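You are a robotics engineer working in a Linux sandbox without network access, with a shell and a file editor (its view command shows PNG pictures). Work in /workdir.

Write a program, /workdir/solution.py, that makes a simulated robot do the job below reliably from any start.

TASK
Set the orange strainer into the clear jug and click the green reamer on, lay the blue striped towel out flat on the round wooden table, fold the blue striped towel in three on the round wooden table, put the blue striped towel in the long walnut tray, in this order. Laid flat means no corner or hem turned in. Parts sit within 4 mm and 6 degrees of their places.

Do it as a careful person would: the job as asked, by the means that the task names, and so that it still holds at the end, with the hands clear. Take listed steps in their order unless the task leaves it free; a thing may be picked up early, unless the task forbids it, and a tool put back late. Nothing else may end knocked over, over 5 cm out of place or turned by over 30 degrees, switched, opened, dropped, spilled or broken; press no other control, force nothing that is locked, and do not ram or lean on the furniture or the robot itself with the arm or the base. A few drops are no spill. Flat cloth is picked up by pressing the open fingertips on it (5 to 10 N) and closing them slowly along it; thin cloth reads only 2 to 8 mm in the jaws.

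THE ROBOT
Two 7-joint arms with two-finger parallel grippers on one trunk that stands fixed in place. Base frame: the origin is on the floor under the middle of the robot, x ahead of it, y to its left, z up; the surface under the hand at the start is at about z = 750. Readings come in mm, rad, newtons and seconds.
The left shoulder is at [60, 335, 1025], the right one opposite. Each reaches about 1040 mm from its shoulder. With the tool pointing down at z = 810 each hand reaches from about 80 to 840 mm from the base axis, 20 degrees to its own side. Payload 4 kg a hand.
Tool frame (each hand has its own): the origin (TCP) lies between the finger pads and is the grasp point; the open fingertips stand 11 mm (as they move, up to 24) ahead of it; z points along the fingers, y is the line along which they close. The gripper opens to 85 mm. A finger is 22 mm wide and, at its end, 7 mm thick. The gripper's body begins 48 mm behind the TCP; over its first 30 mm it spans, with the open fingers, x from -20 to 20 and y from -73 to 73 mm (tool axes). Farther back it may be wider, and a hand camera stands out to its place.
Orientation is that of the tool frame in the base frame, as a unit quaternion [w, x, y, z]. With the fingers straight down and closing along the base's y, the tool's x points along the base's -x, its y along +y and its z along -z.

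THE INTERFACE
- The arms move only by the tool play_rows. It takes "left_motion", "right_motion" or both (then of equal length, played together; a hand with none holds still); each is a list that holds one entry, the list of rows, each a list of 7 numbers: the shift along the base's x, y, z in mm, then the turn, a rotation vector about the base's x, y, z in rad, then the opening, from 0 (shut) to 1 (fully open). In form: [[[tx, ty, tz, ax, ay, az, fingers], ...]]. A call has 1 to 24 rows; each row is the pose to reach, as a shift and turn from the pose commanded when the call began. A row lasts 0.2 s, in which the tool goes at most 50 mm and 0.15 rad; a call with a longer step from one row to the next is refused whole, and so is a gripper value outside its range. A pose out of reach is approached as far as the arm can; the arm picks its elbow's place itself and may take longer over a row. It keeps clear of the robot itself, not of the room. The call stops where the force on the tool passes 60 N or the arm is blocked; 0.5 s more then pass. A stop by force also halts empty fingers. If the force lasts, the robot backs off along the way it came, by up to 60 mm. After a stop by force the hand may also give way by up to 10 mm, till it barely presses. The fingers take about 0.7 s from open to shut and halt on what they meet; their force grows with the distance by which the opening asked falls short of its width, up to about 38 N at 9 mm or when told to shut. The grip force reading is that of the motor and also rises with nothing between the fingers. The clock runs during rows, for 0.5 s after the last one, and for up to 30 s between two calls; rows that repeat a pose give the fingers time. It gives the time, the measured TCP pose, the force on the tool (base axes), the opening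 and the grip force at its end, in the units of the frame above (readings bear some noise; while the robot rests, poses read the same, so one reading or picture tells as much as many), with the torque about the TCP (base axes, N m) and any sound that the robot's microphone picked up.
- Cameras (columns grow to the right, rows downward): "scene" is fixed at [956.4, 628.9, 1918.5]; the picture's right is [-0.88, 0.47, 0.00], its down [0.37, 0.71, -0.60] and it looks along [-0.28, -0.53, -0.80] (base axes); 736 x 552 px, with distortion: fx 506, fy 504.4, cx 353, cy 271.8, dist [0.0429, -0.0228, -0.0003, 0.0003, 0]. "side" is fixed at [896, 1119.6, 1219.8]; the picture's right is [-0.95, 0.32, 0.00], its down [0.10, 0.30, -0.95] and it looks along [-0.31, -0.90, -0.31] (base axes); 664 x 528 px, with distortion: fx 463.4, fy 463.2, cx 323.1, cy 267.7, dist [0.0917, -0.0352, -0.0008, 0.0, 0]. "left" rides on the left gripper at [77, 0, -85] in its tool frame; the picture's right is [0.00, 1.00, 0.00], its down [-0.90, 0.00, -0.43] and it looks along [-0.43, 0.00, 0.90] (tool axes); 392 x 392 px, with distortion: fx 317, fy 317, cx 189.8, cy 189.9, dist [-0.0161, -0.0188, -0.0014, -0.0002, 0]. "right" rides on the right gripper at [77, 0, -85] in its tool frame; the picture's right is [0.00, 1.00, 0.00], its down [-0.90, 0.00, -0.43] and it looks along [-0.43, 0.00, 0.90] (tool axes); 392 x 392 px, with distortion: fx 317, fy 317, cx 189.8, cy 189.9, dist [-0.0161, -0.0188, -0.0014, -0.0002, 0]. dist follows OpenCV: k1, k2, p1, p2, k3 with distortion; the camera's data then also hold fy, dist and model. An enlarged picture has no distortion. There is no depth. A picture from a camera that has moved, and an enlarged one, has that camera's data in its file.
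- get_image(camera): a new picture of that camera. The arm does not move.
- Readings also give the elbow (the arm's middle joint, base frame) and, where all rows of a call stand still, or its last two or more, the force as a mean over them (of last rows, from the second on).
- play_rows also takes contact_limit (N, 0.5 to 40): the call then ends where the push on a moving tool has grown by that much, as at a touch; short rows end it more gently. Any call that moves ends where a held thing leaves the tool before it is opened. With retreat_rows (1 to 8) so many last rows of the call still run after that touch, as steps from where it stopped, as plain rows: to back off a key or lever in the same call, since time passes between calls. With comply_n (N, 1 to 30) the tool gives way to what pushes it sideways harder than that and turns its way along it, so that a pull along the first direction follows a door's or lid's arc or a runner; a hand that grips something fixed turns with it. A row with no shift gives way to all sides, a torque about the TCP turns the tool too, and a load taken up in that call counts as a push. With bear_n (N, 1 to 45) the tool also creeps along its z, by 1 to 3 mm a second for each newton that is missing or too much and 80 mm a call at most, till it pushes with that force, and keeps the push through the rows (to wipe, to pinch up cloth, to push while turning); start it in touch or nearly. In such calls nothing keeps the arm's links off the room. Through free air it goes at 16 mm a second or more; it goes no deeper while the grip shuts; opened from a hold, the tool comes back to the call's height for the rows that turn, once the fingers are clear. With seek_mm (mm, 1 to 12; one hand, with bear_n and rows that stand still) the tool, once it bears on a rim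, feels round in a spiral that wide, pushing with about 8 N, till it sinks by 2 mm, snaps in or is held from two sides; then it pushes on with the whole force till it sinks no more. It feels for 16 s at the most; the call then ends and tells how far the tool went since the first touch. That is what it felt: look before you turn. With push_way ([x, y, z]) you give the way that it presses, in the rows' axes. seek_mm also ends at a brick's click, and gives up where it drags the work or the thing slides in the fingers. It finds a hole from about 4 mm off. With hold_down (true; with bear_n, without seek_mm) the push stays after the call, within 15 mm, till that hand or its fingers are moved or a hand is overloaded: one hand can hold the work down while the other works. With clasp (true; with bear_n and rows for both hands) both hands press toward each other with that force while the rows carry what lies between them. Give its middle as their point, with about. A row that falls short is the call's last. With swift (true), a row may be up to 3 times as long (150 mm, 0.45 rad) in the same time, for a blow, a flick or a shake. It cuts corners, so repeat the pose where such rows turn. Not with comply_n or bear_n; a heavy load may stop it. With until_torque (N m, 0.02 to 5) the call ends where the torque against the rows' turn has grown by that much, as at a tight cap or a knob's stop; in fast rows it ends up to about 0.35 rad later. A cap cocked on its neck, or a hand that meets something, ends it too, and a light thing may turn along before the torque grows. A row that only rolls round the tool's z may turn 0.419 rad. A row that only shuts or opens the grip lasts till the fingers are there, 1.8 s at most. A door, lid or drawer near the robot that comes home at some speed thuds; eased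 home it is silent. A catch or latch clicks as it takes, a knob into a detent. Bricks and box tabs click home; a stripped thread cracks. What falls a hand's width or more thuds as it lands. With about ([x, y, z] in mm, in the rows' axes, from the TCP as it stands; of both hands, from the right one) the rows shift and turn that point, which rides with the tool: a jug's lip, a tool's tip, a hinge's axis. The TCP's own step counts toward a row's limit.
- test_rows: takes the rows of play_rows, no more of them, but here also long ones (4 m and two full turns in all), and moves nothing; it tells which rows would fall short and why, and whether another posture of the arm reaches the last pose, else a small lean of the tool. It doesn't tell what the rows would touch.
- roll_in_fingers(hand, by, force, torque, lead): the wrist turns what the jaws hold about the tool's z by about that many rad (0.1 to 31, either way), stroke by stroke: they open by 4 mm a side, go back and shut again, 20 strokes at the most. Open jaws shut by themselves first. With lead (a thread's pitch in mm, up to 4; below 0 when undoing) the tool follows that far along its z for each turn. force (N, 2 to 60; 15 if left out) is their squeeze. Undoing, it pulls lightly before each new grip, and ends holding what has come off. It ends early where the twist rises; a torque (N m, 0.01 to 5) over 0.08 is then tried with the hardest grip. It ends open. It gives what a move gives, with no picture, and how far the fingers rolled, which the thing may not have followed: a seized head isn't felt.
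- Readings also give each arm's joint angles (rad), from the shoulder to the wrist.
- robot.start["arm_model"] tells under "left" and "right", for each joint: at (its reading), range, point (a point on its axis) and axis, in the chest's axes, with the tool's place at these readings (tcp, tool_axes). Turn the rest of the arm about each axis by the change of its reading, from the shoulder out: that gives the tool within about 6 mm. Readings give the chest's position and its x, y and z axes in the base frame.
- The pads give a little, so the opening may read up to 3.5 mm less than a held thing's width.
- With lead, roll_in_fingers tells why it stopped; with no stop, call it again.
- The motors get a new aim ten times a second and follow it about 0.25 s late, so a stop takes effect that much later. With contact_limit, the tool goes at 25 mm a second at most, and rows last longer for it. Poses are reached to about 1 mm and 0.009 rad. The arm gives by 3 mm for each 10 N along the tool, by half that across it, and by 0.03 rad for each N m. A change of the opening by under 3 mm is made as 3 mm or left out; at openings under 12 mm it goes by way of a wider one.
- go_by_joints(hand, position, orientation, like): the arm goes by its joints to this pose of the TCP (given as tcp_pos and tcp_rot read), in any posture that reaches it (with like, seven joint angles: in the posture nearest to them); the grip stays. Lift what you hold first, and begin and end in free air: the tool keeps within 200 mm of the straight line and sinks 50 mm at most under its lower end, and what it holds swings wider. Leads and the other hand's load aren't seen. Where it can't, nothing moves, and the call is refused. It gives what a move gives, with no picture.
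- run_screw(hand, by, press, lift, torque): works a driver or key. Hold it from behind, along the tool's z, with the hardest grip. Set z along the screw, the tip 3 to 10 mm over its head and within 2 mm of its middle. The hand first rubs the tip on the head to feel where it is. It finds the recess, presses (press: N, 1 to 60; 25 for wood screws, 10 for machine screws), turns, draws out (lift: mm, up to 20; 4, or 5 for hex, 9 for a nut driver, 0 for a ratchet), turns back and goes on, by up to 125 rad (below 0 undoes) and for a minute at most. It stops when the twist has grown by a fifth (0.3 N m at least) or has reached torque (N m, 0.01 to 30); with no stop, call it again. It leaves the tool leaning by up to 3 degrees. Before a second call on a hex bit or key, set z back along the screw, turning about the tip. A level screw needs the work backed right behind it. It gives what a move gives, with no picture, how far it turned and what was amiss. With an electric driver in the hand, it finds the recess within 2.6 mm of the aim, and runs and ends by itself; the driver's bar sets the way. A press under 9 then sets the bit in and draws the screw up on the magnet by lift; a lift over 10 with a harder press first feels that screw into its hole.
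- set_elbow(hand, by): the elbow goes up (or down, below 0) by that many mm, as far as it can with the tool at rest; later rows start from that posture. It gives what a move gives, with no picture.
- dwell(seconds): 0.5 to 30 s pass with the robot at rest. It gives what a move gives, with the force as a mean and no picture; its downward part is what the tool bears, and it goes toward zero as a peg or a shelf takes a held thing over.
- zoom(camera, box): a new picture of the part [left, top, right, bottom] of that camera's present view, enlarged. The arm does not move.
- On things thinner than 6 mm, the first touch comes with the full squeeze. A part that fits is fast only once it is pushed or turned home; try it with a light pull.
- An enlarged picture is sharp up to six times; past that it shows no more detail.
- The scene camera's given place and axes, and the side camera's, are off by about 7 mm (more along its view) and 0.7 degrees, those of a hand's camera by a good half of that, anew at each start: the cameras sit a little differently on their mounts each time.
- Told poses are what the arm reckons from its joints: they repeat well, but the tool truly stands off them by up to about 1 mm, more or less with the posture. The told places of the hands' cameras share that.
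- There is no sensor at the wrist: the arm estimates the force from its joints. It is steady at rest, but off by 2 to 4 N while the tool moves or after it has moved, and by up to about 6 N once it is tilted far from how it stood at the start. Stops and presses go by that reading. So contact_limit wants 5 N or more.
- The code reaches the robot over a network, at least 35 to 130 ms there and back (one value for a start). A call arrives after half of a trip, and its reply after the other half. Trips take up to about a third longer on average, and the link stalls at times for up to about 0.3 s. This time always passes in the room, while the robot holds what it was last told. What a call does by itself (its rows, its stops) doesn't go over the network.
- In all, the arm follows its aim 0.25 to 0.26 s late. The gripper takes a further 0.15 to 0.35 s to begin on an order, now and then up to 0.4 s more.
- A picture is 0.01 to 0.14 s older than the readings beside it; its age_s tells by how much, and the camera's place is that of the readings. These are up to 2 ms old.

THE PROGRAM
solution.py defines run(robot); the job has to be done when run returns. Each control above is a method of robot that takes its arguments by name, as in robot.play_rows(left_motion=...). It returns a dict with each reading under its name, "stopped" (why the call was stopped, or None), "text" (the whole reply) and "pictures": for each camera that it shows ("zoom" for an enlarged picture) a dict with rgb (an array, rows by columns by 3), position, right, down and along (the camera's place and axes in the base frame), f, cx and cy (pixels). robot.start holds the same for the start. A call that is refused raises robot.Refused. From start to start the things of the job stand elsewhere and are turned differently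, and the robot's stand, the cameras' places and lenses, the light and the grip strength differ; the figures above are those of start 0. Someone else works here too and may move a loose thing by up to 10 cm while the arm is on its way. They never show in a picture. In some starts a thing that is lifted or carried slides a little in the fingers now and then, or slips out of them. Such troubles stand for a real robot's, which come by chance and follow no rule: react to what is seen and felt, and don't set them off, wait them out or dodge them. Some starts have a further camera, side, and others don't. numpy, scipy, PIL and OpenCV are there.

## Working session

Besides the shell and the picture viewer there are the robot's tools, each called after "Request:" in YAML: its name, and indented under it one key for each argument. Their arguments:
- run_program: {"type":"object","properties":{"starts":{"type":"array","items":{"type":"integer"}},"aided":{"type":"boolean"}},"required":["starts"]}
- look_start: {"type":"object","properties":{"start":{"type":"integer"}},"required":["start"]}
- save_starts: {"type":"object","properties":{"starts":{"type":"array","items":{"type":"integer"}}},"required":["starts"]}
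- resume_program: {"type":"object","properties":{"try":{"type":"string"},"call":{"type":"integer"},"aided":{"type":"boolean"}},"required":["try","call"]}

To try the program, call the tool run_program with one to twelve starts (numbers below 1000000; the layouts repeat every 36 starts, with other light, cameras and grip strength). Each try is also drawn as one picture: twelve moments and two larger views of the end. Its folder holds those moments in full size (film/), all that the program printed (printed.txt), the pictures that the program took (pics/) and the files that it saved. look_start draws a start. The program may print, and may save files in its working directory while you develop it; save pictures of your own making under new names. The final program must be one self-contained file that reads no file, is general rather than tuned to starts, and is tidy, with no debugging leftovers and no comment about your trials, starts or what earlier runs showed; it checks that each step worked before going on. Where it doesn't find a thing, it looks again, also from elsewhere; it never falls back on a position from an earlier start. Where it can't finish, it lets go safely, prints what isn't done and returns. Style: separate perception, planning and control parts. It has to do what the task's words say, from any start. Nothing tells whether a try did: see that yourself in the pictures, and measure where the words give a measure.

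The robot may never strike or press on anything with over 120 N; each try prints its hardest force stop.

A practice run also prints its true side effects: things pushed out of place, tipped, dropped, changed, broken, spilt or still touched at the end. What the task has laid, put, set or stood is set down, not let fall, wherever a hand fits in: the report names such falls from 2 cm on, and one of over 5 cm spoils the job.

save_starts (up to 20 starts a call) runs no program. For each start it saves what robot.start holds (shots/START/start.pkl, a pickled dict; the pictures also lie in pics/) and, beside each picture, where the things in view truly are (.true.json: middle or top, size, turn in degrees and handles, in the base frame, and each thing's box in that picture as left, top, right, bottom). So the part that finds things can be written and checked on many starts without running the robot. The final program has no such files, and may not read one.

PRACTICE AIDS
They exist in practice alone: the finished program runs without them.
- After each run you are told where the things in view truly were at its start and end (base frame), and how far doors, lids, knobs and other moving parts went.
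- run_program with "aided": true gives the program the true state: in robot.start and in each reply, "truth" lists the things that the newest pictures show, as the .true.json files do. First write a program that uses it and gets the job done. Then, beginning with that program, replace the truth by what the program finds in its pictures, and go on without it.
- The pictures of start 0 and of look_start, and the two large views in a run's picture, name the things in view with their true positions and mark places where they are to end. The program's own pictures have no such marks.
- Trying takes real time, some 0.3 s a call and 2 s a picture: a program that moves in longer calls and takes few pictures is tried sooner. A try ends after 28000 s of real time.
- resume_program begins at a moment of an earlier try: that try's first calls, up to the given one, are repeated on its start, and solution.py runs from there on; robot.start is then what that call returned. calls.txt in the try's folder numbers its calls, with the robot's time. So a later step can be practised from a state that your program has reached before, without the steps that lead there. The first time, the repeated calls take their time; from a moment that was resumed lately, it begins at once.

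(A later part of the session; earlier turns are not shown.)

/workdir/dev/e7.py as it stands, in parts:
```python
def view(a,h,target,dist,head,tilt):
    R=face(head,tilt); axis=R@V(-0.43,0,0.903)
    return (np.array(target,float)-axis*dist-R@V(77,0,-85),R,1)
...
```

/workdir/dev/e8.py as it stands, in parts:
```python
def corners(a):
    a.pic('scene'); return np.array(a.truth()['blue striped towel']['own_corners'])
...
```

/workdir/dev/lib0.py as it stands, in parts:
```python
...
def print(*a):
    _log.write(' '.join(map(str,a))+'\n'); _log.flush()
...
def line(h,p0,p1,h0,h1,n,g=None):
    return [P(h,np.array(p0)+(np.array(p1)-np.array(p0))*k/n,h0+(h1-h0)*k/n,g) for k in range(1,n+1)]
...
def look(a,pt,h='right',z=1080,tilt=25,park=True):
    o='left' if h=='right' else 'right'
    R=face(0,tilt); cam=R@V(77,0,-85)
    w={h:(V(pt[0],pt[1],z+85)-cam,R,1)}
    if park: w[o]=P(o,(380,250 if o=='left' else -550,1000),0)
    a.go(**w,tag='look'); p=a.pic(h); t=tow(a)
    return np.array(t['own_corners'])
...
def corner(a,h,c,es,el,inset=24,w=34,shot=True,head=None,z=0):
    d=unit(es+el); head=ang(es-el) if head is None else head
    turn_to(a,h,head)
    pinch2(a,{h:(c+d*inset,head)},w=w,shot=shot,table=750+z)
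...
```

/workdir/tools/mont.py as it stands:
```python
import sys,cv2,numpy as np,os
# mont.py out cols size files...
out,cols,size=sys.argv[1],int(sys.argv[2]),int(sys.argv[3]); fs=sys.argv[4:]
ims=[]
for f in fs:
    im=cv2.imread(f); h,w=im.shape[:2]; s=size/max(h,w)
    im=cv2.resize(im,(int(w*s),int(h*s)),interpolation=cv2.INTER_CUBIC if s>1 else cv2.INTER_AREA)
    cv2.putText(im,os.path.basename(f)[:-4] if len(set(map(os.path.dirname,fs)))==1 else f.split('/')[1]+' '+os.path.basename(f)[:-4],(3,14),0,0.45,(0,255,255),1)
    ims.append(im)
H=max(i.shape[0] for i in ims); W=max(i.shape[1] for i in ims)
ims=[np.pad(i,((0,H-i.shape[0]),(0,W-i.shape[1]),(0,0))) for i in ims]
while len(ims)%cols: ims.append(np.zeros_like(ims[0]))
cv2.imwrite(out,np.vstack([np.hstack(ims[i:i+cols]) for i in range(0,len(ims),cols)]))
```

View /workdir/view/m.png

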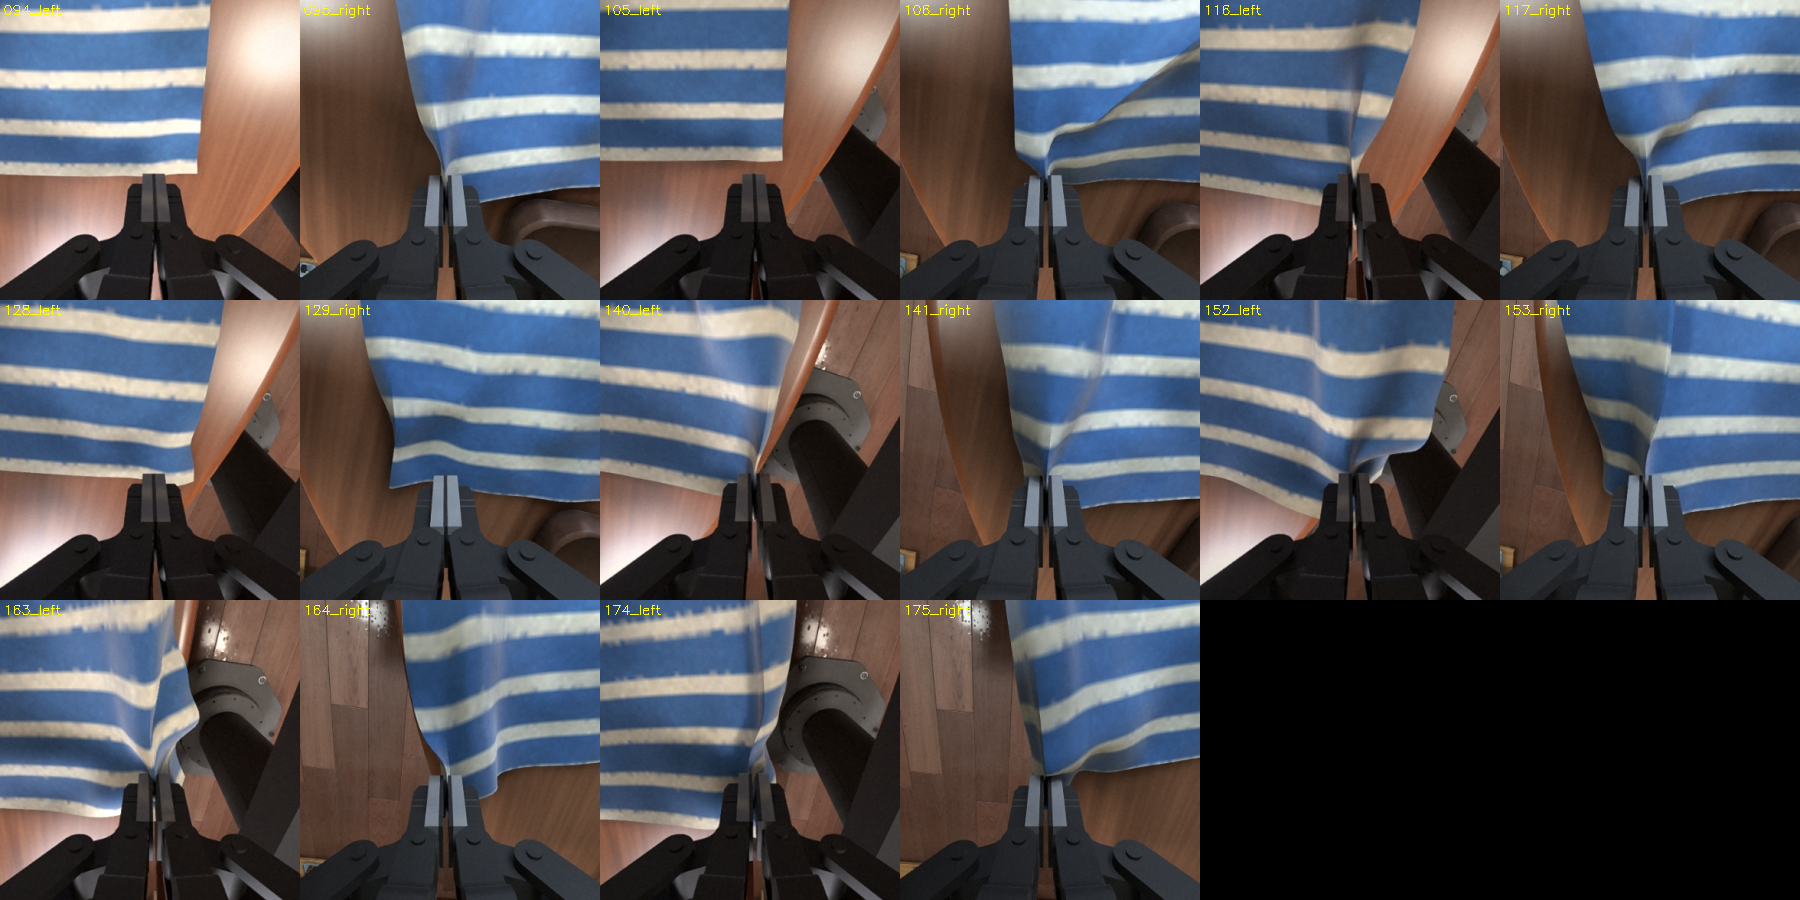

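```bash
cd /workdir; python3 - <<'E'
import pickle,numpy as np,pprint
st=pickle.load(open('shots/12/start.pkl','rb'))
print([k for k in st])
pprint.pprint(st['arm_model'],width=200)
print(st['text'][:1500])
print({k:(v if k!='rgb' else v.shape) for k,v in st['pictures']['right'].items()})
for s in range(0,36,3):
    st=pickle.load(open(f'shots/{s}/start.pkl','rb')); print(s,st['left_tcp_pos'],st['right_tcp_pos'],st['left_tcp_rot'],st['right_joint angles'],st['chest position'])
E
cat runs/019_start12/calls.txt | head -20 | cut -c1-250
```

```text
['stopped', 'text', 'clock', 'left_tcp_pos', 'left_tcp_rot', 'left_contact_force', 'left_torque', 'left_gripper_width', 'left_gripper_force', 'left_joint angles', 'left_elbow', 'right_tcp_pos', 'right_tcp_rot', 'right_contact_force', 'right_torque', 'right_gripper_width', 'right_gripper_force', 'right_joint angles', 'right_elbow', 'chest position', 'chest axes', 'pictures', 'arm_model']
{'left': {'at': [0.40125, 0.3913, -0.27803, 1.16064, 0.10402, 1.60186, 2.48587],
          'axis': [[0.0, 0.0, -1.0], [0.3906, 0.9206, 0.0], [0.351, -0.1489, 0.9244], [0.6092, 0.7861, -0.1047], [0.7921, -0.6095, 0.0323], [0.6099, 0.7925, -0.001], [0.0004, -0.0015, -1.0]],
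          'point': [[60.0, 330.0, -128.4], [62.1, 334.9, 0.0], [138.4, 309.5, 194.5], [208.4, 273.1, 389.6], [369.6, 141.1, 397.0], [453.4, 76.4, 400.5], [453.4, 76.0, 233.0]],
          'range': [[-3.05433, 3.05433], [-2.19911, 2.19911], [-3.05433, 3.05433], [0.03491, 2.53073], [-3.05433, 3.05433], [-2.04204, 2.04204], [-3.05433, 3.05433]],
          'slides': [False, False, False, False, False, False, False],
          'tcp': [453.4, 75.8, 91.0],
          'tool_axes': [[-1.0, 0.0001, -0.0004], [0.0001, 1.0, -0.0015], [0.0004, -0.0015, -1.0]]},
 'right': {'at': [-0.89151, 0.60947, -1.56992, 1.56556, 0.60825, 1.57411, 2.46266],
           'axis': [[0.0, 0.0, 1.0], [0.778, 0.6283, 0.0], [-0.3596, 0.4453, -0.82], [-0.5145, 0.6385, 0.5724], [-0.7803, -0.6253, -0.0038], [-0.6254, 0.7803, 0.0013], [0.0004, -0.0013, 1.0]],
           'point': [[60.0, -330.0, -128.4], [55.8, -333.4, 0.0], [126.5, -431.1, 172.5], [198.9, -520.7, 348.7], [358.3, -386.3, 353.1], [440.8, -319.9, 353.5], [440.6, -319.5, 186.1]],
           'range': [[-3.05433, 3.05433], [-2.19911, 2.19911], [-3.05433, 3.05433], [0.03491, 2.53073], [-3.05433, 3.05433], [-2.04204, 2.04204], [-3.05433, 3.05433]],
           'slides': [False, False, False, False, False, False, False],
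           'tcp': [440.6, -319.4, 44.0],
           'tool_axes': [[-1.0, 0.0034, 0.0004], [0.0034, 1.0, 0.0013], [-0.0004, 0.0013, -1.0]]}}
clock: 0.0
left_tcp_pos: [453.6, 75.6, 1115.9]
left_tcp_rot: [0.0, 0.0, 1.0, -0.001]
left_contact_force: [0.0, 0.0, 0.0]
left_torque: [0.0, 0.0, 0.0]
left_gripper_width: 85.0
left_gripper_force: 0.0
left_joint angles: [0.401, 0.391, -0.278, 1.161, 0.105, 1.602, 2.485]
left_elbow: [208.0, 272.9, 1414.0]
right_tcp_pos: [440.4, -319.5, 1068.6]
right_tcp_rot: [0.0, 0.002, 1.0, 0.001]
right_contact_force: [0.0, 0.0, 0.0]
right_torque: [0.0, 0.0, 0.0]
right_gripper_width: 85.0
right_gripper_force: 0.1
right_joint angles: [-0.892, 0.609, -1.569, 1.566, 0.607, 1.574, 2.463]
right_elbow: [199.2, -521.0, 1373.1]
chest position: [-0.0, -0.1, 1024.9]
chest axes: [[1.0, -0.0002, 0.0], [0.0002, 1.0, 0.0], [0.0, 0.0, 1.0]]
{'position': array([ 363.4, -319. , 1153.2]), 'right': array([0.0044, 1.    , 0.0015]), 'down': array([ 0.9028, -0.0046,  0.43  ]), 'along': array([ 4.300e-01, -6.000e-04, -9.028e-01]), 'f': 317.0, 'cx': 189.8, 'cy': 189.9, 'fy': 317.0, 'dist': array([-0.0161, -0.0188, -0.0014, -0.0002,  0.    ]), 'model': 'radial', 'age_s': 0.044, 'rgb': (392, 392, 3)}
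0 [430.7, 161.6, 1069.6] [432.7, -154.5, 1095.6] [0.0, 0.0, 1.0, 0.0] [-0.094, 0.319, -0.752, 1.403, 0.216, 1.503, 2.492] [-0.1, -0.0, 1024.8]
3 [441.8, 128.0, 1047.5] [478.6, -258.2, 1024.0] [0.0, 0.001, 1.0, 0.0] [-0.578, 0.576, -1.23, 1.545, 0.548, 1.408, 2.45] [-0.1, 0.1, 1024.6]
6 [464.5, 350.1, 1095.6] [453.7, -72.2, 1082.3] [0.0, 0.0, 1.0, 0.0] [0.408, 0.4, -0.269, 1.255, 0.103, 1.499, 2.478] [0.1, 0.1, 1024.9]
9 [428.2, 167.7, 1061.1] [498.7, -215.6, 1018.7] [0.0, 0.0, 1.0, 0.0] [-0.269, 0.49, -0.824, 1.47, 0.365, 1.339, 2.564] [0.1, 0.0, 1024.8]
12 [453.6, 75.6, 1115.9] [440.4, -319.5, 1068.6] [0.0, 0.0, 1.0, -0.001] [-0.892, 0.609, -1.569, 1.566, 0.607, 1.574, 2.463] [-0.0, -0.1, 1024.9]
15 [402.7, 221.3, 1099.5] [410.1, -208.1, 1104.8] [0.0, 0.0, 1.0, 0.0] [-0.574, 0.358, -1.281, 1.494, 0.342, 1.543, 2.442] [-0.0, 0.1, 1024.9]
18 [506.8, 195.8, 1015.0] [416.8, -194.4, 1096.8] [0.0, 0.0, 1.0, 0.0] [-0.311, 0.26, -0.878, 1.492, 0.201, 1.482, 2.573] [0.1, -0.1, 1024.7]
21 [405.2, 216.9, 1092.7] [525.5, -139.0, 1020.7] [0.0, 0.001, 1.0, -0.001] [0.0, 0.576, -0.693, 1.283, 0.361, 1.405, 2.471] [-0.0, -0.0, 1024.7]
24 [464.4, 280.6, 1066.1] [514.2, -177.1, 1018.4] [-0.002, 0.001, 1.0, -0.001] [-0.145, 0.545, -0.791, 1.381, 0.387, 1.372, 2.492] [0.0, 0.1, 1024.8]
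27 [469.8, 272.6, 1027.3] [447.9, -104.4, 1102.2] [0.0, 0.0, 1.0, 0.0] [0.269, 0.354, -0.391, 1.272, 0.133, 1.541, 2.501] [-0.1, 0.0, 1024.7]
30 [419.4, 186.8, 1102.6] [511.1, -183.7, 1014.6] [-0.001, 0.001, 1.0, 0.0] [-0.192, 0.555, -0.85, 1.401, 0.415, 1.368, 2.477] [-0.1, 0.2, 1024.9]
33 [415.2, 198.1, 1077.4] [499.3, -214.6, 1023.9] [0.001, -0.001, 1.0, 0.0] [-0.354, 0.553, -1.014, 1.452, 0.469, 1.393, 2.468] [-0.0, 0.0, 1024.6]
1 5.4 s play_rows
2 7.4 s play_rows
3 7.4 s get_image
4 9.6 s play_rows
5 9.6 s get_image
6 12.9 s play_rows
7 13.0 s get_image
8 15.1 s play_rows
9 15.2 s get_image
10 19.5 s play_rows
11 19.6 s get_image
12 22.3 s play_rows
13 22.4 s get_image
14 25.5 s play_rows
15 25.6 s get_image
16 27.7 s play_rows
17 27.8 s get_image
18 29.9 s play_rows
19 30.0 s get_image
20 32.3 s play_rows
```

```bash
cd /workdir; ls runs/005_start0/pics/*.png | xargs -n1 basename | tr '\n' ' '; python3 tools/mont.py view/m.png 5 390 $(ls runs/005_start0/pics/*.png | grep -v /000_ | head -12) $(ls runs/006_start0/pics/*.png | grep -v /000_ | tail -8); cat runs/019_start12/pics/016_right.json; ls runs/019_start12/pics
```

```text
000_left.png 000_right.png 000_scene.png 000_side.png 002_right.png 004_right.png 008_right.png 010_right.png 012_right.png 013_zoom.png 017_right.png 021_right.png 022_zoom.png 024_right.png 025_zoom.png 028_right.png 029_zoom.png 031_right.png 032_zoom.png 036_right.png 037_zoom.png {"position": [658.1, -111.5, 1049.3], "right": [-0.0877, -0.9961, -0.0051], "down": [-0.9961, 0.0877, 0.0072], "along": [-0.0068, 0.0058, -1.0], "f": 317.0, "cx": 189.8, "cy": 189.9, "fy": 317.0, "dist": [-0.0161, -0.0188, -0.0014, -0.0002, 0], "model": "radial", "age_s": 0.048}000_left.json
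000_left.png
000_right.json
000_right.png
000_scene.json
000_scene.png
000_side.json
000_side.png
004_left.json
004_left.png
006_left.json
006_left.png
009_left.json
009_left.png
011_left.json
011_left.png
014_right.json
014_right.png
016_right.json
016_right.png
019_right.json
019_right.png
021_right.json
021_right.png
023_right.json
023_right.png
031_scene.json
031_scene.png
039_right.json
039_right.png
```

View /workdir/view/m.png

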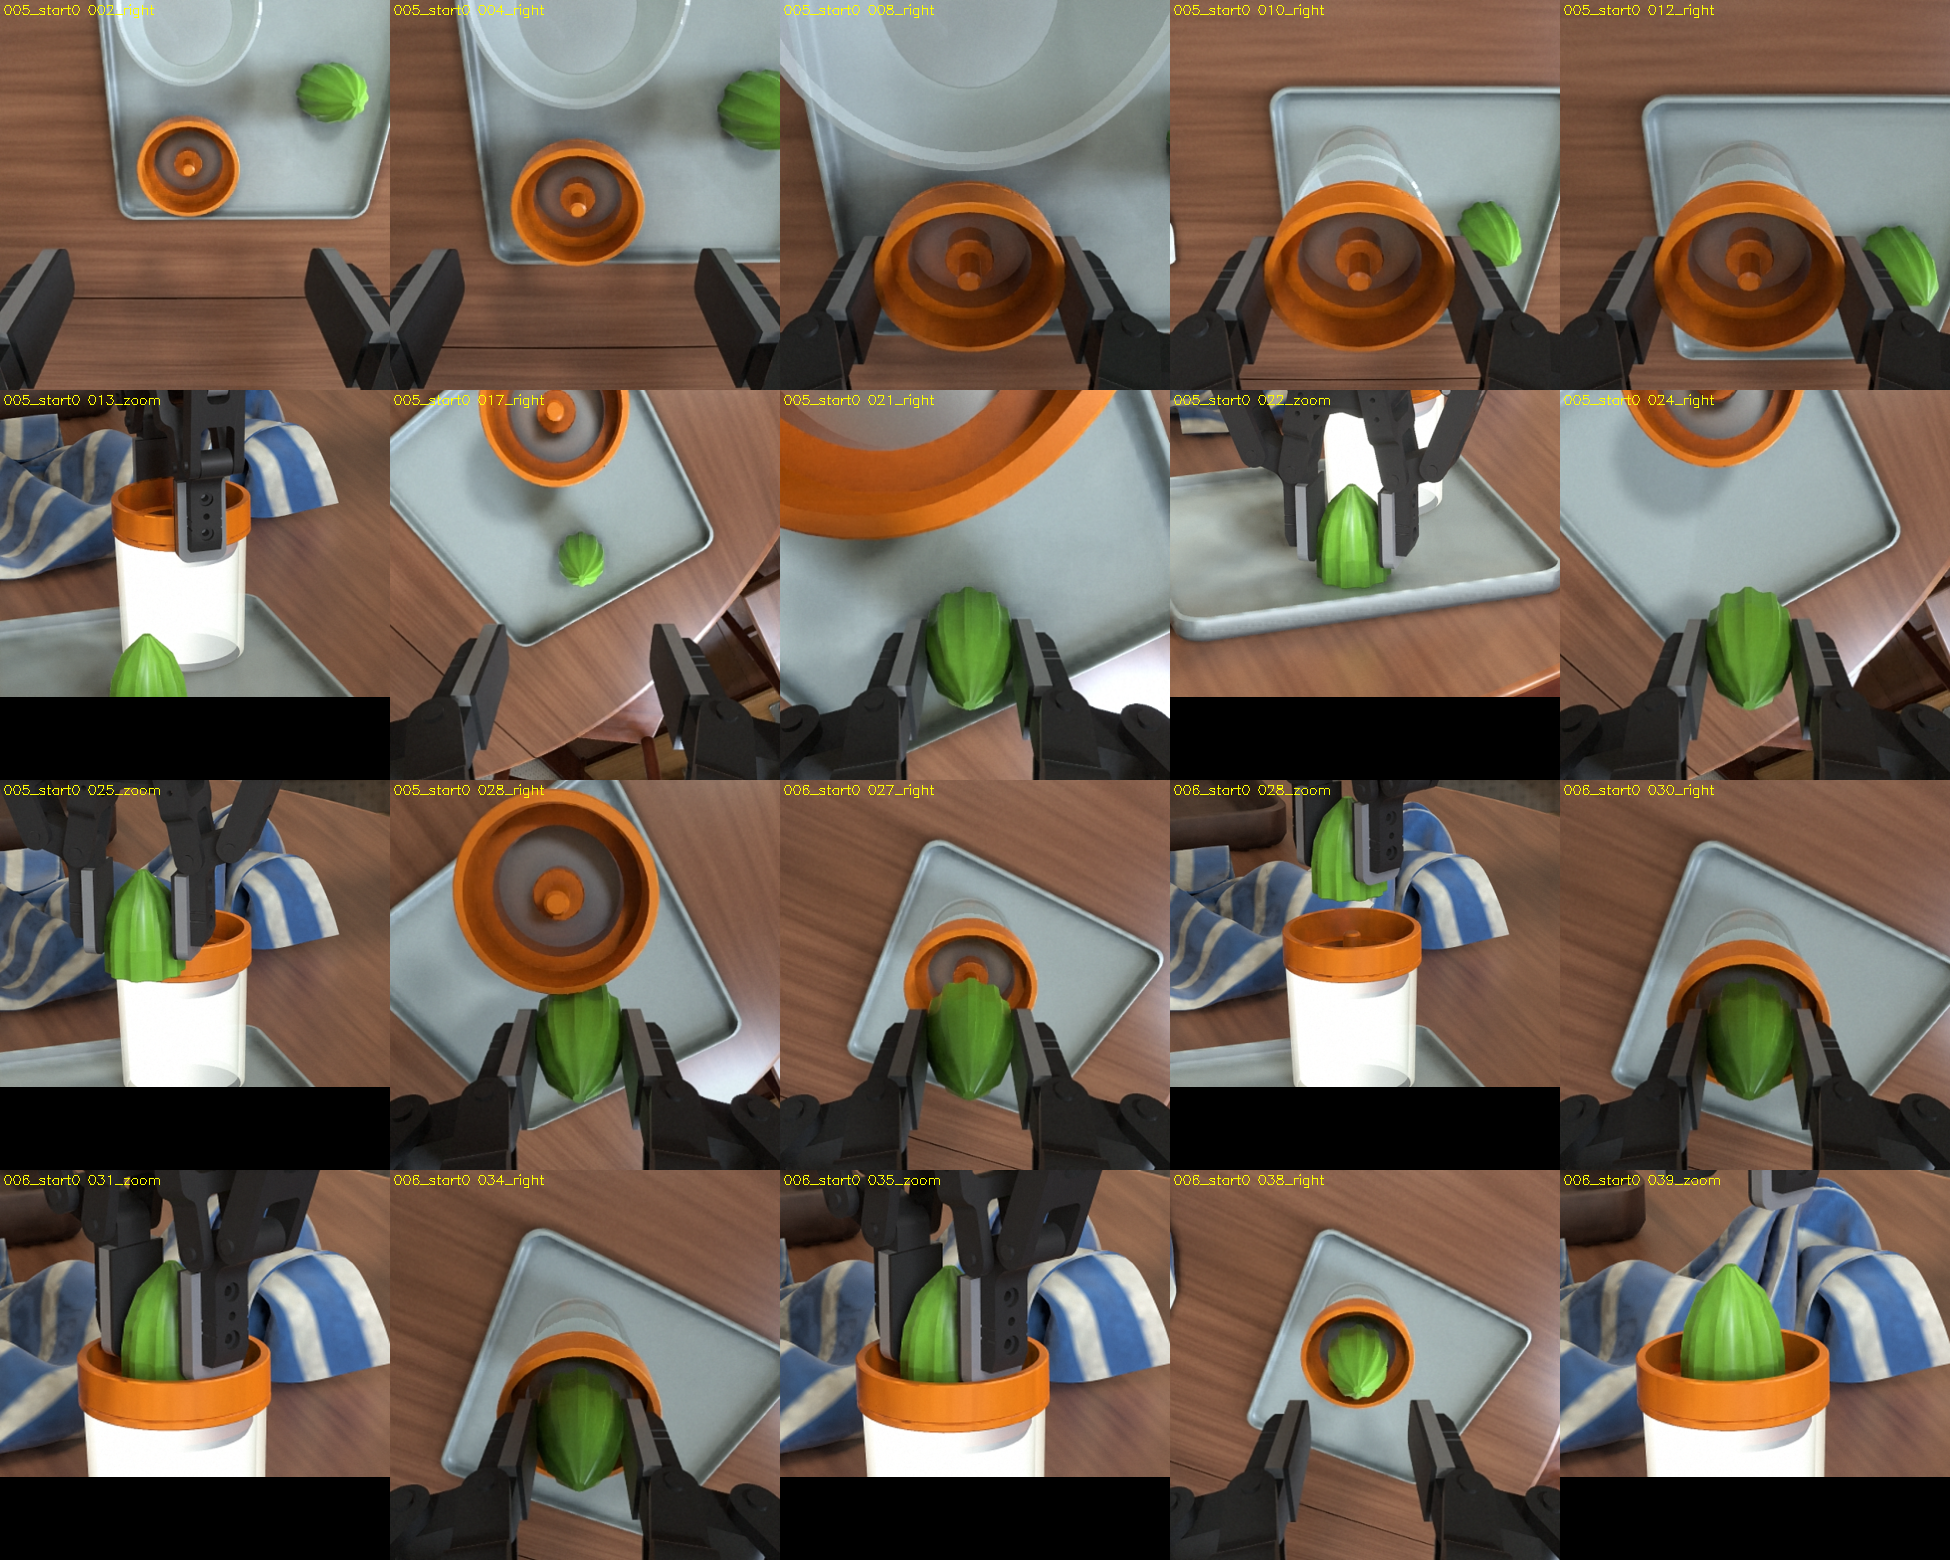

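```bash
mkdir -p /workdir/src && cd /workdir && cat > src/00_head.py <<'E'
"""Assemble the citrus press, then flatten the striped towel, fold it in three and put it in the tray.

The file has four parts: perception (pictures to places and shapes), planning (places to hand
poses and paths), control (paths to robot calls) and the task steps, which join them.
Lengths are in mm and angles in degrees, in the robot's base frame.
"""
from dataclasses import dataclass, replace

import cv2
import numpy as np
from scipy.ndimage import gaussian_filter1d, map_coordinates
from scipy.optimize import least_squares
from scipy.signal import fftconvolve
from scipy.spatial.transform import Rotation

HANDS = ("left", "right")
UP = np.array([0.0, 0.0, 1.0])

# Sizes of the things.
TABLE_Z, TABLE_RADIUS = 750.0, 480.0
TOWEL_LENGTH, TOWEL_WIDTH = 450.0, 300.0
TRAY_SIZE, TRAY_HEIGHT, TRAY_FLOOR = (370.0, 220.0), 25.0, 5.0
PRESS_TRAY_SIZE, PRESS_TRAY_HEIGHT, PRESS_TRAY_FLOOR = (180.0, 180.0), 12.0, 4.0
JUG_RADIUS, JUG_HEIGHT = 29.0, 60.0
STRAINER_RADIUS, STRAINER_HEIGHT, STRAINER_SINK = 31.5, 26.0, 10.0
REAMER_RADIUS, REAMER_HEIGHT, REAMER_SINK = 17.0, 44.0, 14.0

# Sizes of a hand, in its tool frame.
FULL_OPENING = 85.0
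FINGERTIP = 24.0
WRIST = 309.6
CAMERA_PLACE = np.array([77.0, 0.0, -85.0])
CAMERA_AXIS = np.array([-0.43, 0.0, 0.903])


class StepFailed(Exception):
    """A step did not go as planned; it may be tried anew after a fresh look."""


class Slipped(StepFailed):
    """What a hand held has left it."""


def vec(*values):
    return np.array(values, float)


def norm(v):
    return np.linalg.norm(v, axis=-1)


def unit(v):
    return np.asarray(v, float) / max(norm(v), 1e-9)


def direction(angle):
    return np.stack([np.cos(np.radians(angle)), np.sin(np.radians(angle))], axis=-1)


def angle_of(v):
    return np.degrees(np.arctan2(v[..., 1], v[..., 0]))


def left_of(v):
    return np.stack([-v[..., 1], v[..., 0]], axis=-1)


def wrap(angle, period=360.0):
    return (angle + period / 2) % period - period / 2


def at_height(place, z):
    return vec(place[0], place[1], z)


@dataclass
class Block:
    """An upright prism with rounded corners: a tray or, fully rounded, a cylinder."""
    centre: np.ndarray
    size: tuple
    angle: float
    top: float
    rounding: float = 15.0

    @staticmethod
    def cylinder(centre, radius, top):
        return Block(np.asarray(centre[:2], float), (2 * radius, 2 * radius), 0.0, top, radius)

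    def local(self, points):
        axis, offset = direction(self.angle), points[..., :2] - self.centre
        return np.stack([offset @ axis, offset @ left_of(axis)], axis=-1)

    def gap_in_plan(self, points):
        """Distance of points from the footprint, below zero inside it."""
        excess = np.abs(self.local(points)) - (np.array(self.size) / 2 - self.rounding)
        return norm(np.maximum(excess, 0)) + np.minimum(excess.max(axis=-1), 0) - self.rounding

    def gap(self, points):
        aside, above = self.gap_in_plan(points), points[..., 2] - self.top
        return np.hypot(np.maximum(aside, 0), np.maximum(above, 0)) + np.minimum(np.maximum(aside, above), 0)


E
cat > src/20_camera.py <<'E'
# ======================================================================================
# Perception
# ======================================================================================

@dataclass
class View:
    """A picture of a hand camera with that camera's place and lens."""
    rgb: np.ndarray
    position: np.ndarray
    axes: np.ndarray
    focal: np.ndarray
    middle: np.ndarray
    distortion: np.ndarray
    opening: float

    @staticmethod
    def from_picture(picture, opening):
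        axes = np.array([picture["right"], picture["down"], picture["along"]], float)
        return View(np.asarray(picture["rgb"]), np.array(picture["position"], float), axes,
                    vec(picture["f"], picture.get("fy", picture["f"])), vec(picture["cx"], picture["cy"]),
                    np.array(picture.get("dist", np.zeros(5)), float), opening)

    def remounted(self, error):
        """The same view with the camera shifted (mm) and turned (degrees) in its own axes."""
        turn = Rotation.from_rotvec(np.radians(error[3:])).as_matrix()
        return replace(self, position=self.position + error[:3] @ self.axes, axes=turn.T @ self.axes)

    def to_pixels(self, local):
        depth = np.maximum(local[..., 2], 1.0)
        x, y = np.clip(local[..., 0] / depth, -1.2, 1.2), np.clip(local[..., 1] / depth, -1.2, 1.2)
        k1, k2, p1, p2, k3 = self.distortion
        r2 = x * x + y * y
        gain = 1 + r2 * (k1 + r2 * (k2 + r2 * k3))
        bent = np.stack([x * gain + 2 * p1 * x * y + p2 * (r2 + 2 * x * x),
                         y * gain + p1 * (r2 + 2 * y * y) + 2 * p2 * x * y], axis=-1)
        return bent * self.focal + self.middle

    def project(self, points):
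        return self.to_pixels((points - self.position) @ self.axes.T)

    def free_pixels(self):
        """Mask of the pixels that the hand's own fingers leave free."""
        free = np.full(self.rgb.shape[:2], 255, np.uint8)
        right = vec(0, 1, 0)
        axes = np.array([right, np.cross(CAMERA_AXIS, right), CAMERA_AXIS])
        half, tip = self.opening / 2, fingertip_reach(self.opening)
        sections = ((tip + 3, 14, -3, 10), (tip - 38, 14, -3, 16), (-48, 22, -3, 34))
        for side in (-1, 1):
            points = np.array([(x, side * (half + y), z) for z, width, inner, outer in sections
                               for x in (-width, width) for y in (inner, outer)])
            pixels = self.to_pixels((points - CAMERA_PLACE) @ axes.T)
            cv2.fillConvexPoly(free, cv2.convexHull(pixels.astype(np.int32)), 0)
        return free


def fingertip_reach(opening):
    """How far the fingertips stand ahead of the TCP at an opening."""
    return np.interp(opening, [0, 20, 40, 60, 75, 85], [24.3, 23.8, 22.0, 18.6, 14.7, 11.0])


@dataclass
class Grid:
    """A square raster on a level plane; its rows run along x and its columns along y."""
    centre: np.ndarray
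    half: float
    cell: float
    z: float

    def place(self, index):
        return np.asarray(index, float) * self.cell + self.centre[:2] - self.half

    def index(self, place):
        return (np.asarray(place)[..., :2] - self.centre[:2] + self.half) / self.cell

    def places(self):
        count = int(2 * self.half / self.cell) + 1
        return self.place(np.moveaxis(np.indices((count, count)), 0, -1))

    def sample(self, raster, places):
        return map_coordinates(raster, np.moveaxis(self.index(places), -1, 0), order=1, mode="nearest")

    def draw(self, view):
        """The view as seen from straight above, and the mask of the cells that it shows."""
        places = self.places()
        pixels = view.project(np.dstack([places, np.full(places.shape[:2], self.z)])).astype(np.float32)
        image = cv2.remap(view.rgb, pixels, None, cv2.INTER_CUBIC, borderMode=cv2.BORDER_REPLICATE)
        shown = cv2.remap(view.free_pixels(), pixels, None, cv2.INTER_LINEAR) == 255
        return image.astype(np.float32), shown


def blur(raster, sigma):
    return cv2.GaussianBlur(raster.astype(np.float32), (0, 0), sigma)


def distance_to(mask):
    return cv2.distanceTransform((~mask).astype(np.uint8), cv2.DIST_L2, 5)


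def largest_patch(mask):
    count, labels, stats, _ = cv2.connectedComponentsWithStats(mask.astype(np.uint8))
    return labels == 1 + np.argmax(stats[1:, cv2.CC_STAT_AREA]) if count > 1 else mask


def gradient(channel):
    """Complex gradient of a raster: the real part along x, the imaginary part along y."""
    along_x, along_y = np.gradient(channel, axis=(0, 1))
    return along_x + 1j * along_y


E
cat > src/22_towel.py <<'E'
# ---------------------------------------------------------------- the towel

def blueness(image):
    red, blue = blur(image[..., 0], 0.8), blur(image[..., 2], 0.8)
    return (blue - red) / (blue + red + 20)


def towel_mask(image, shown, cell):
    """Cells with towel in one top view: its blue stripes, and what is not wood right beside them."""
    tone = blueness(image)
    blue = (tone > 0.17) & (image[..., 2] > 60) & shown
    blue = cv2.morphologyEx(blue.astype(np.uint8), cv2.MORPH_OPEN, np.ones((3, 3), np.uint8)) > 0
    away = distance_to(blue) * cell
    between = distance_to(away > 12) * cell > 12
    stripes, around = between & (away > 3), shown & (away > 20) & (away < 60)
    if stripes.sum() * cell ** 2 < 200 or not around.any():
        return np.zeros_like(blue)
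    white, wood = np.median(tone[stripes]), np.percentile(tone[around], 35)
    bright = image.mean(axis=2) > 0.5 * np.median(image[stripes])
    pale = (tone > (white + wood) / 2) & bright & (away < 14)
    return blue | between | pale


@dataclass
class Corner:
    """A convex corner of the towel's outline."""
    place: np.ndarray
    inward: np.ndarray
    spread: float
    hemmed: bool
    index: int


@dataclass
class Hem:
    """A stretch of the outline that runs across the stripes; seen from inside, `left` is its left end."""
    left: np.ndarray
    right: np.ndarray
    inward_left: np.ndarray
    inward_right: np.ndarray
    length: float


class TowelShape:
    """The towel as it lies, from the outline that all given views agree on."""

    def __init__(self, views, centre, z):
        self.grid = Grid(np.asarray(centre, float), 450.0, 1.0, z)
        drawn = [self.grid.draw(view) for view in views]
        shown = np.any([seen for _, seen in drawn], axis=0)
        agreed = np.all([towel_mask(image, seen, 1.0) | ~seen for image, seen in drawn], axis=0)
        mask = largest_patch(blur(agreed & shown, 1.5) > 0.5)
        if mask.sum() < 4000:
            raise StepFailed("the towel is not in view")
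        contour = max(cv2.findContours(mask.astype(np.uint8), cv2.RETR_EXTERNAL, cv2.CHAIN_APPROX_NONE)[0], key=len)
        self.mask = cv2.drawContours(np.zeros(mask.shape, np.uint8), [contour], 0, 1, -1) > 0
        self.area = float(self.mask.sum())
        self.centre = self.grid.place(np.argwhere(self.mask).mean(axis=0))
        self.outline = even_outline(self.grid.place(contour[:, 0, ::-1]))
        self.cut = self.grid.sample(distance_to(~shown), self.outline) < 4
        inner = distance_to(~self.mask) > 5
        field = sum(gradient(blueness(image)) ** 2 * (seen & inner) for image, seen in drawn)
        self.stripes = blur(field.real, 9) + 1j * blur(field.imag, 9)
        self.corners = self._find_corners()

    def stripe_angle(self, places):
        return np.degrees(np.angle(self.grid.sample(self.stripes, np.atleast_2d(places)))) / 2 + 90

    def _stretch(self, index, first, last):
        return self.outline[(index + np.arange(min(first, last), max(first, last) + 1)) % len(self.outline)]

    def _find_corners(self):
        before = self.outline - np.roll(self.outline, 18, axis=0)
        turning = wrap(angle_of(np.roll(before, -18, axis=0)) - angle_of(before))
        peaks = (turning > 40) & np.all([turning >= np.roll(turning, k) for k in range(-14, 15)], axis=0)
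        return [self._describe_corner(index) for index in np.flatnonzero(peaks) if not self.cut[index]]

    def _describe_corner(self, index):
        place = self.outline[index]
        sides = [fit_line(self._stretch(index, 8 * sign, 45 * sign), place) for sign in (1, -1)]
        (p, u, rough_u), (q, v, rough_v) = sides
        spread = float((angle_of(v) - angle_of(u)) % 360)
        if 50 < spread < 130:
            crossing = p + u * np.linalg.solve(np.column_stack([u, -v]), q - p)[0]
            place = crossing if norm(crossing - place) < 8 else place
        inward = direction(angle_of(u) + spread / 2)
        skew = abs(wrap(self.stripe_angle(place + 30 * inward)[0] - angle_of(u), 90))
        hemmed = abs(spread - 90) < 15 and skew < 15 and max(rough_u, rough_v) < 1.5
        return Corner(place, inward, spread, hemmed, int(index))

    def hems(self):
        """The stretches from corner to corner that run across the stripes all the way."""
        found = []
        for first, second in zip(self.corners, self.corners[1:] + self.corners[:1]):
            length = (second.index - first.index) % len(self.outline)
            if length < 120:
                continue
            points = self._stretch(first.index, 12, length - 12)
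            tangents = (points[24:] - points[:-24]) / 24
            crossing = self.stripe_angle(points[12:-12] + 14 * left_of(tangents)) - angle_of(tangents)
            if np.mean(np.abs(wrap(crossing, 180)) > 65) > 0.85:
                found.append(Hem(first.place, second.place, unit(left_of(tangents[0])),
                                 unit(left_of(tangents[-1])), float(length)))
        return found

    def rectangle(self):
        """The smallest rectangle round the towel; its first side is the one along the stripes."""
        centre, size, angle = cv2.minAreaRect(self.outline.astype(np.float32))
        stripes = np.degrees(np.angle(self.stripes[self.mask].sum())) / 2 + 90
        if abs(wrap(angle - stripes, 180)) > 45:
            size, angle = size[::-1], angle + 90
        return Block(np.array(centre), size, wrap(angle, 180), self.grid.z, 0.0)

    def farthest_from(self, place):
        """The outline's farthest point from a place, as a corner."""
        index = int(np.argmax(norm(self.outline - place[:2])))
        if self.cut[index]:
            raise StepFailed("the end of the towel is not in view")
        return self._describe_corner(index)


def even_outline(points):
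    """A closed outline, smoothed, anticlockwise and with a point at every mm."""
    points = gaussian_filter1d(points, 1.5, axis=0, mode="wrap")
    if np.sum(left_of(points) * np.roll(points, -1, axis=0)) < 0:
        points = points[::-1]
    points = np.vstack([points, points[:1]])
    run = np.concatenate([[0], np.cumsum(norm(np.diff(points, axis=0)))])
    return np.stack([np.interp(np.arange(0, run[-1]), run, column) for column in points.T], axis=-1)


def fit_line(points, origin):
    """Middle, direction away from the origin, and roughness of a row of points."""
    middle = points.mean(axis=0)
    along = np.linalg.svd(points - middle, full_matrices=False)[2][0]
    along = along if along @ (middle - origin) > 0 else -along
    return middle, along, float(np.std((points - middle) @ left_of(along)))


E
cat > tools/dbg.py <<'E'
import sys,glob,json,os,pickle,numpy as np,cv2
np.set_printoptions(precision=1,suppress=True,linewidth=200)
src=''.join(open(f).read() for f in sorted(glob.glob('/workdir/src/*.py')))
exec(compile(src,'src','exec'),globals())
def load(f,opening=85):
    f=f.replace('.png','').replace('.json','')
    p=json.load(open(f+'.json')); p['rgb']=cv2.imread(f+'.png')[...,::-1].copy()
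    return View.from_picture(p,opening)
def things(s):
    return {x['name']:x for x in json.load(open(f'/workdir/shots/{s%36}/pics/000_scene.true.json'))['things']}
def upright(im): return np.ascontiguousarray(im[::-1,::-1])
def tile(ims,cols,out='/workdir/view/m.png',size=None):
    if size: ims=[cv2.resize(i,None,fx=size/max(i.shape[:2]),fy=size/max(i.shape[:2]),interpolation=cv2.INTER_AREA) for i in ims]
    H=max(i.shape[0] for i in ims); W=max(i.shape[1] for i in ims)
    ims=[np.pad(i,((0,H-i.shape[0]),(0,W-i.shape[1]),(0,0))) for i in ims]
    while len(ims)%cols: ims.append(np.zeros_like(ims[0]))
    cv2.imwrite(out,np.vstack([np.hstack(ims[i:i+cols]) for i in range(0,len(ims),cols)])[...,::-1])
def label(im,t,y=20,s=0.7): cv2.putText(im,t,(5,y),0,s,(255,255,0),2); return im
def draw_shape(S,view,name=''):
    im,seen=S.grid.draw(view); im=(im*(0.5+0.5*seen[...,None])).astype(np.uint8)
    px=lambda p:tuple(int(round(v)) for v in S.grid.index(p)[::-1])
    for p,c in zip(S.outline,S.cut): im[px(p)[::-1]]=(255,0,255) if c else (255,255,0)
    for c in S.corners:
        cv2.circle(im,px(c.place),7,(0,255,0) if c.hemmed else (255,0,0),2); cv2.line(im,px(c.place),px(c.place+25*c.inward),(255,0,0),1)
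    for h in S.hems(): cv2.line(im,px(h.left),px(h.right),(0,255,255),2)
    r=S.rectangle()
    im=upright(im[70:-70,170:-170])
    label(im,name); label(im,'A%.2f %.0fx%.0f h%s'%(S.area/135000,*r.size,[int(h.length) for h in S.hems()]),45)
    return im
E
cat > tools/t1.py <<'E'
exec(open('/workdir/tools/dbg.py').read())
import time
ims=[]
fs=[sorted(glob.glob(f'runs/019_start{s}/pics/*right.png'))[-1] for s in (1,12,24,7,2,13)]+['runs/019_start24/pics/024_right.png','runs/019_start13/pics/024_right.png','runs/015_start0/pics/079_right.png','runs/018_start0/pics/110_right.png','runs/015_start0/pics/044_right.png','runs/013_start0/pics/076_right.png']
for f in fs:
    v=load(f); t=time.time(); S=TowelShape([v],v.position[:2],752); print(time.time()-t); ims.append(draw_shape(S,v,f[5:18]))
tile(ims,6,size=450)
E
python3 tools/t1.py
```

```text
0.3371312618255615
0.2009902000427246
0.20064783096313477
0.17104291915893555
0.18793153762817383
0.2294764518737793
0.16413378715515137
0.20083045959472656
0.202772855758667
0.1770005226135254
0.18359637260437012
0.18427515029907227
```

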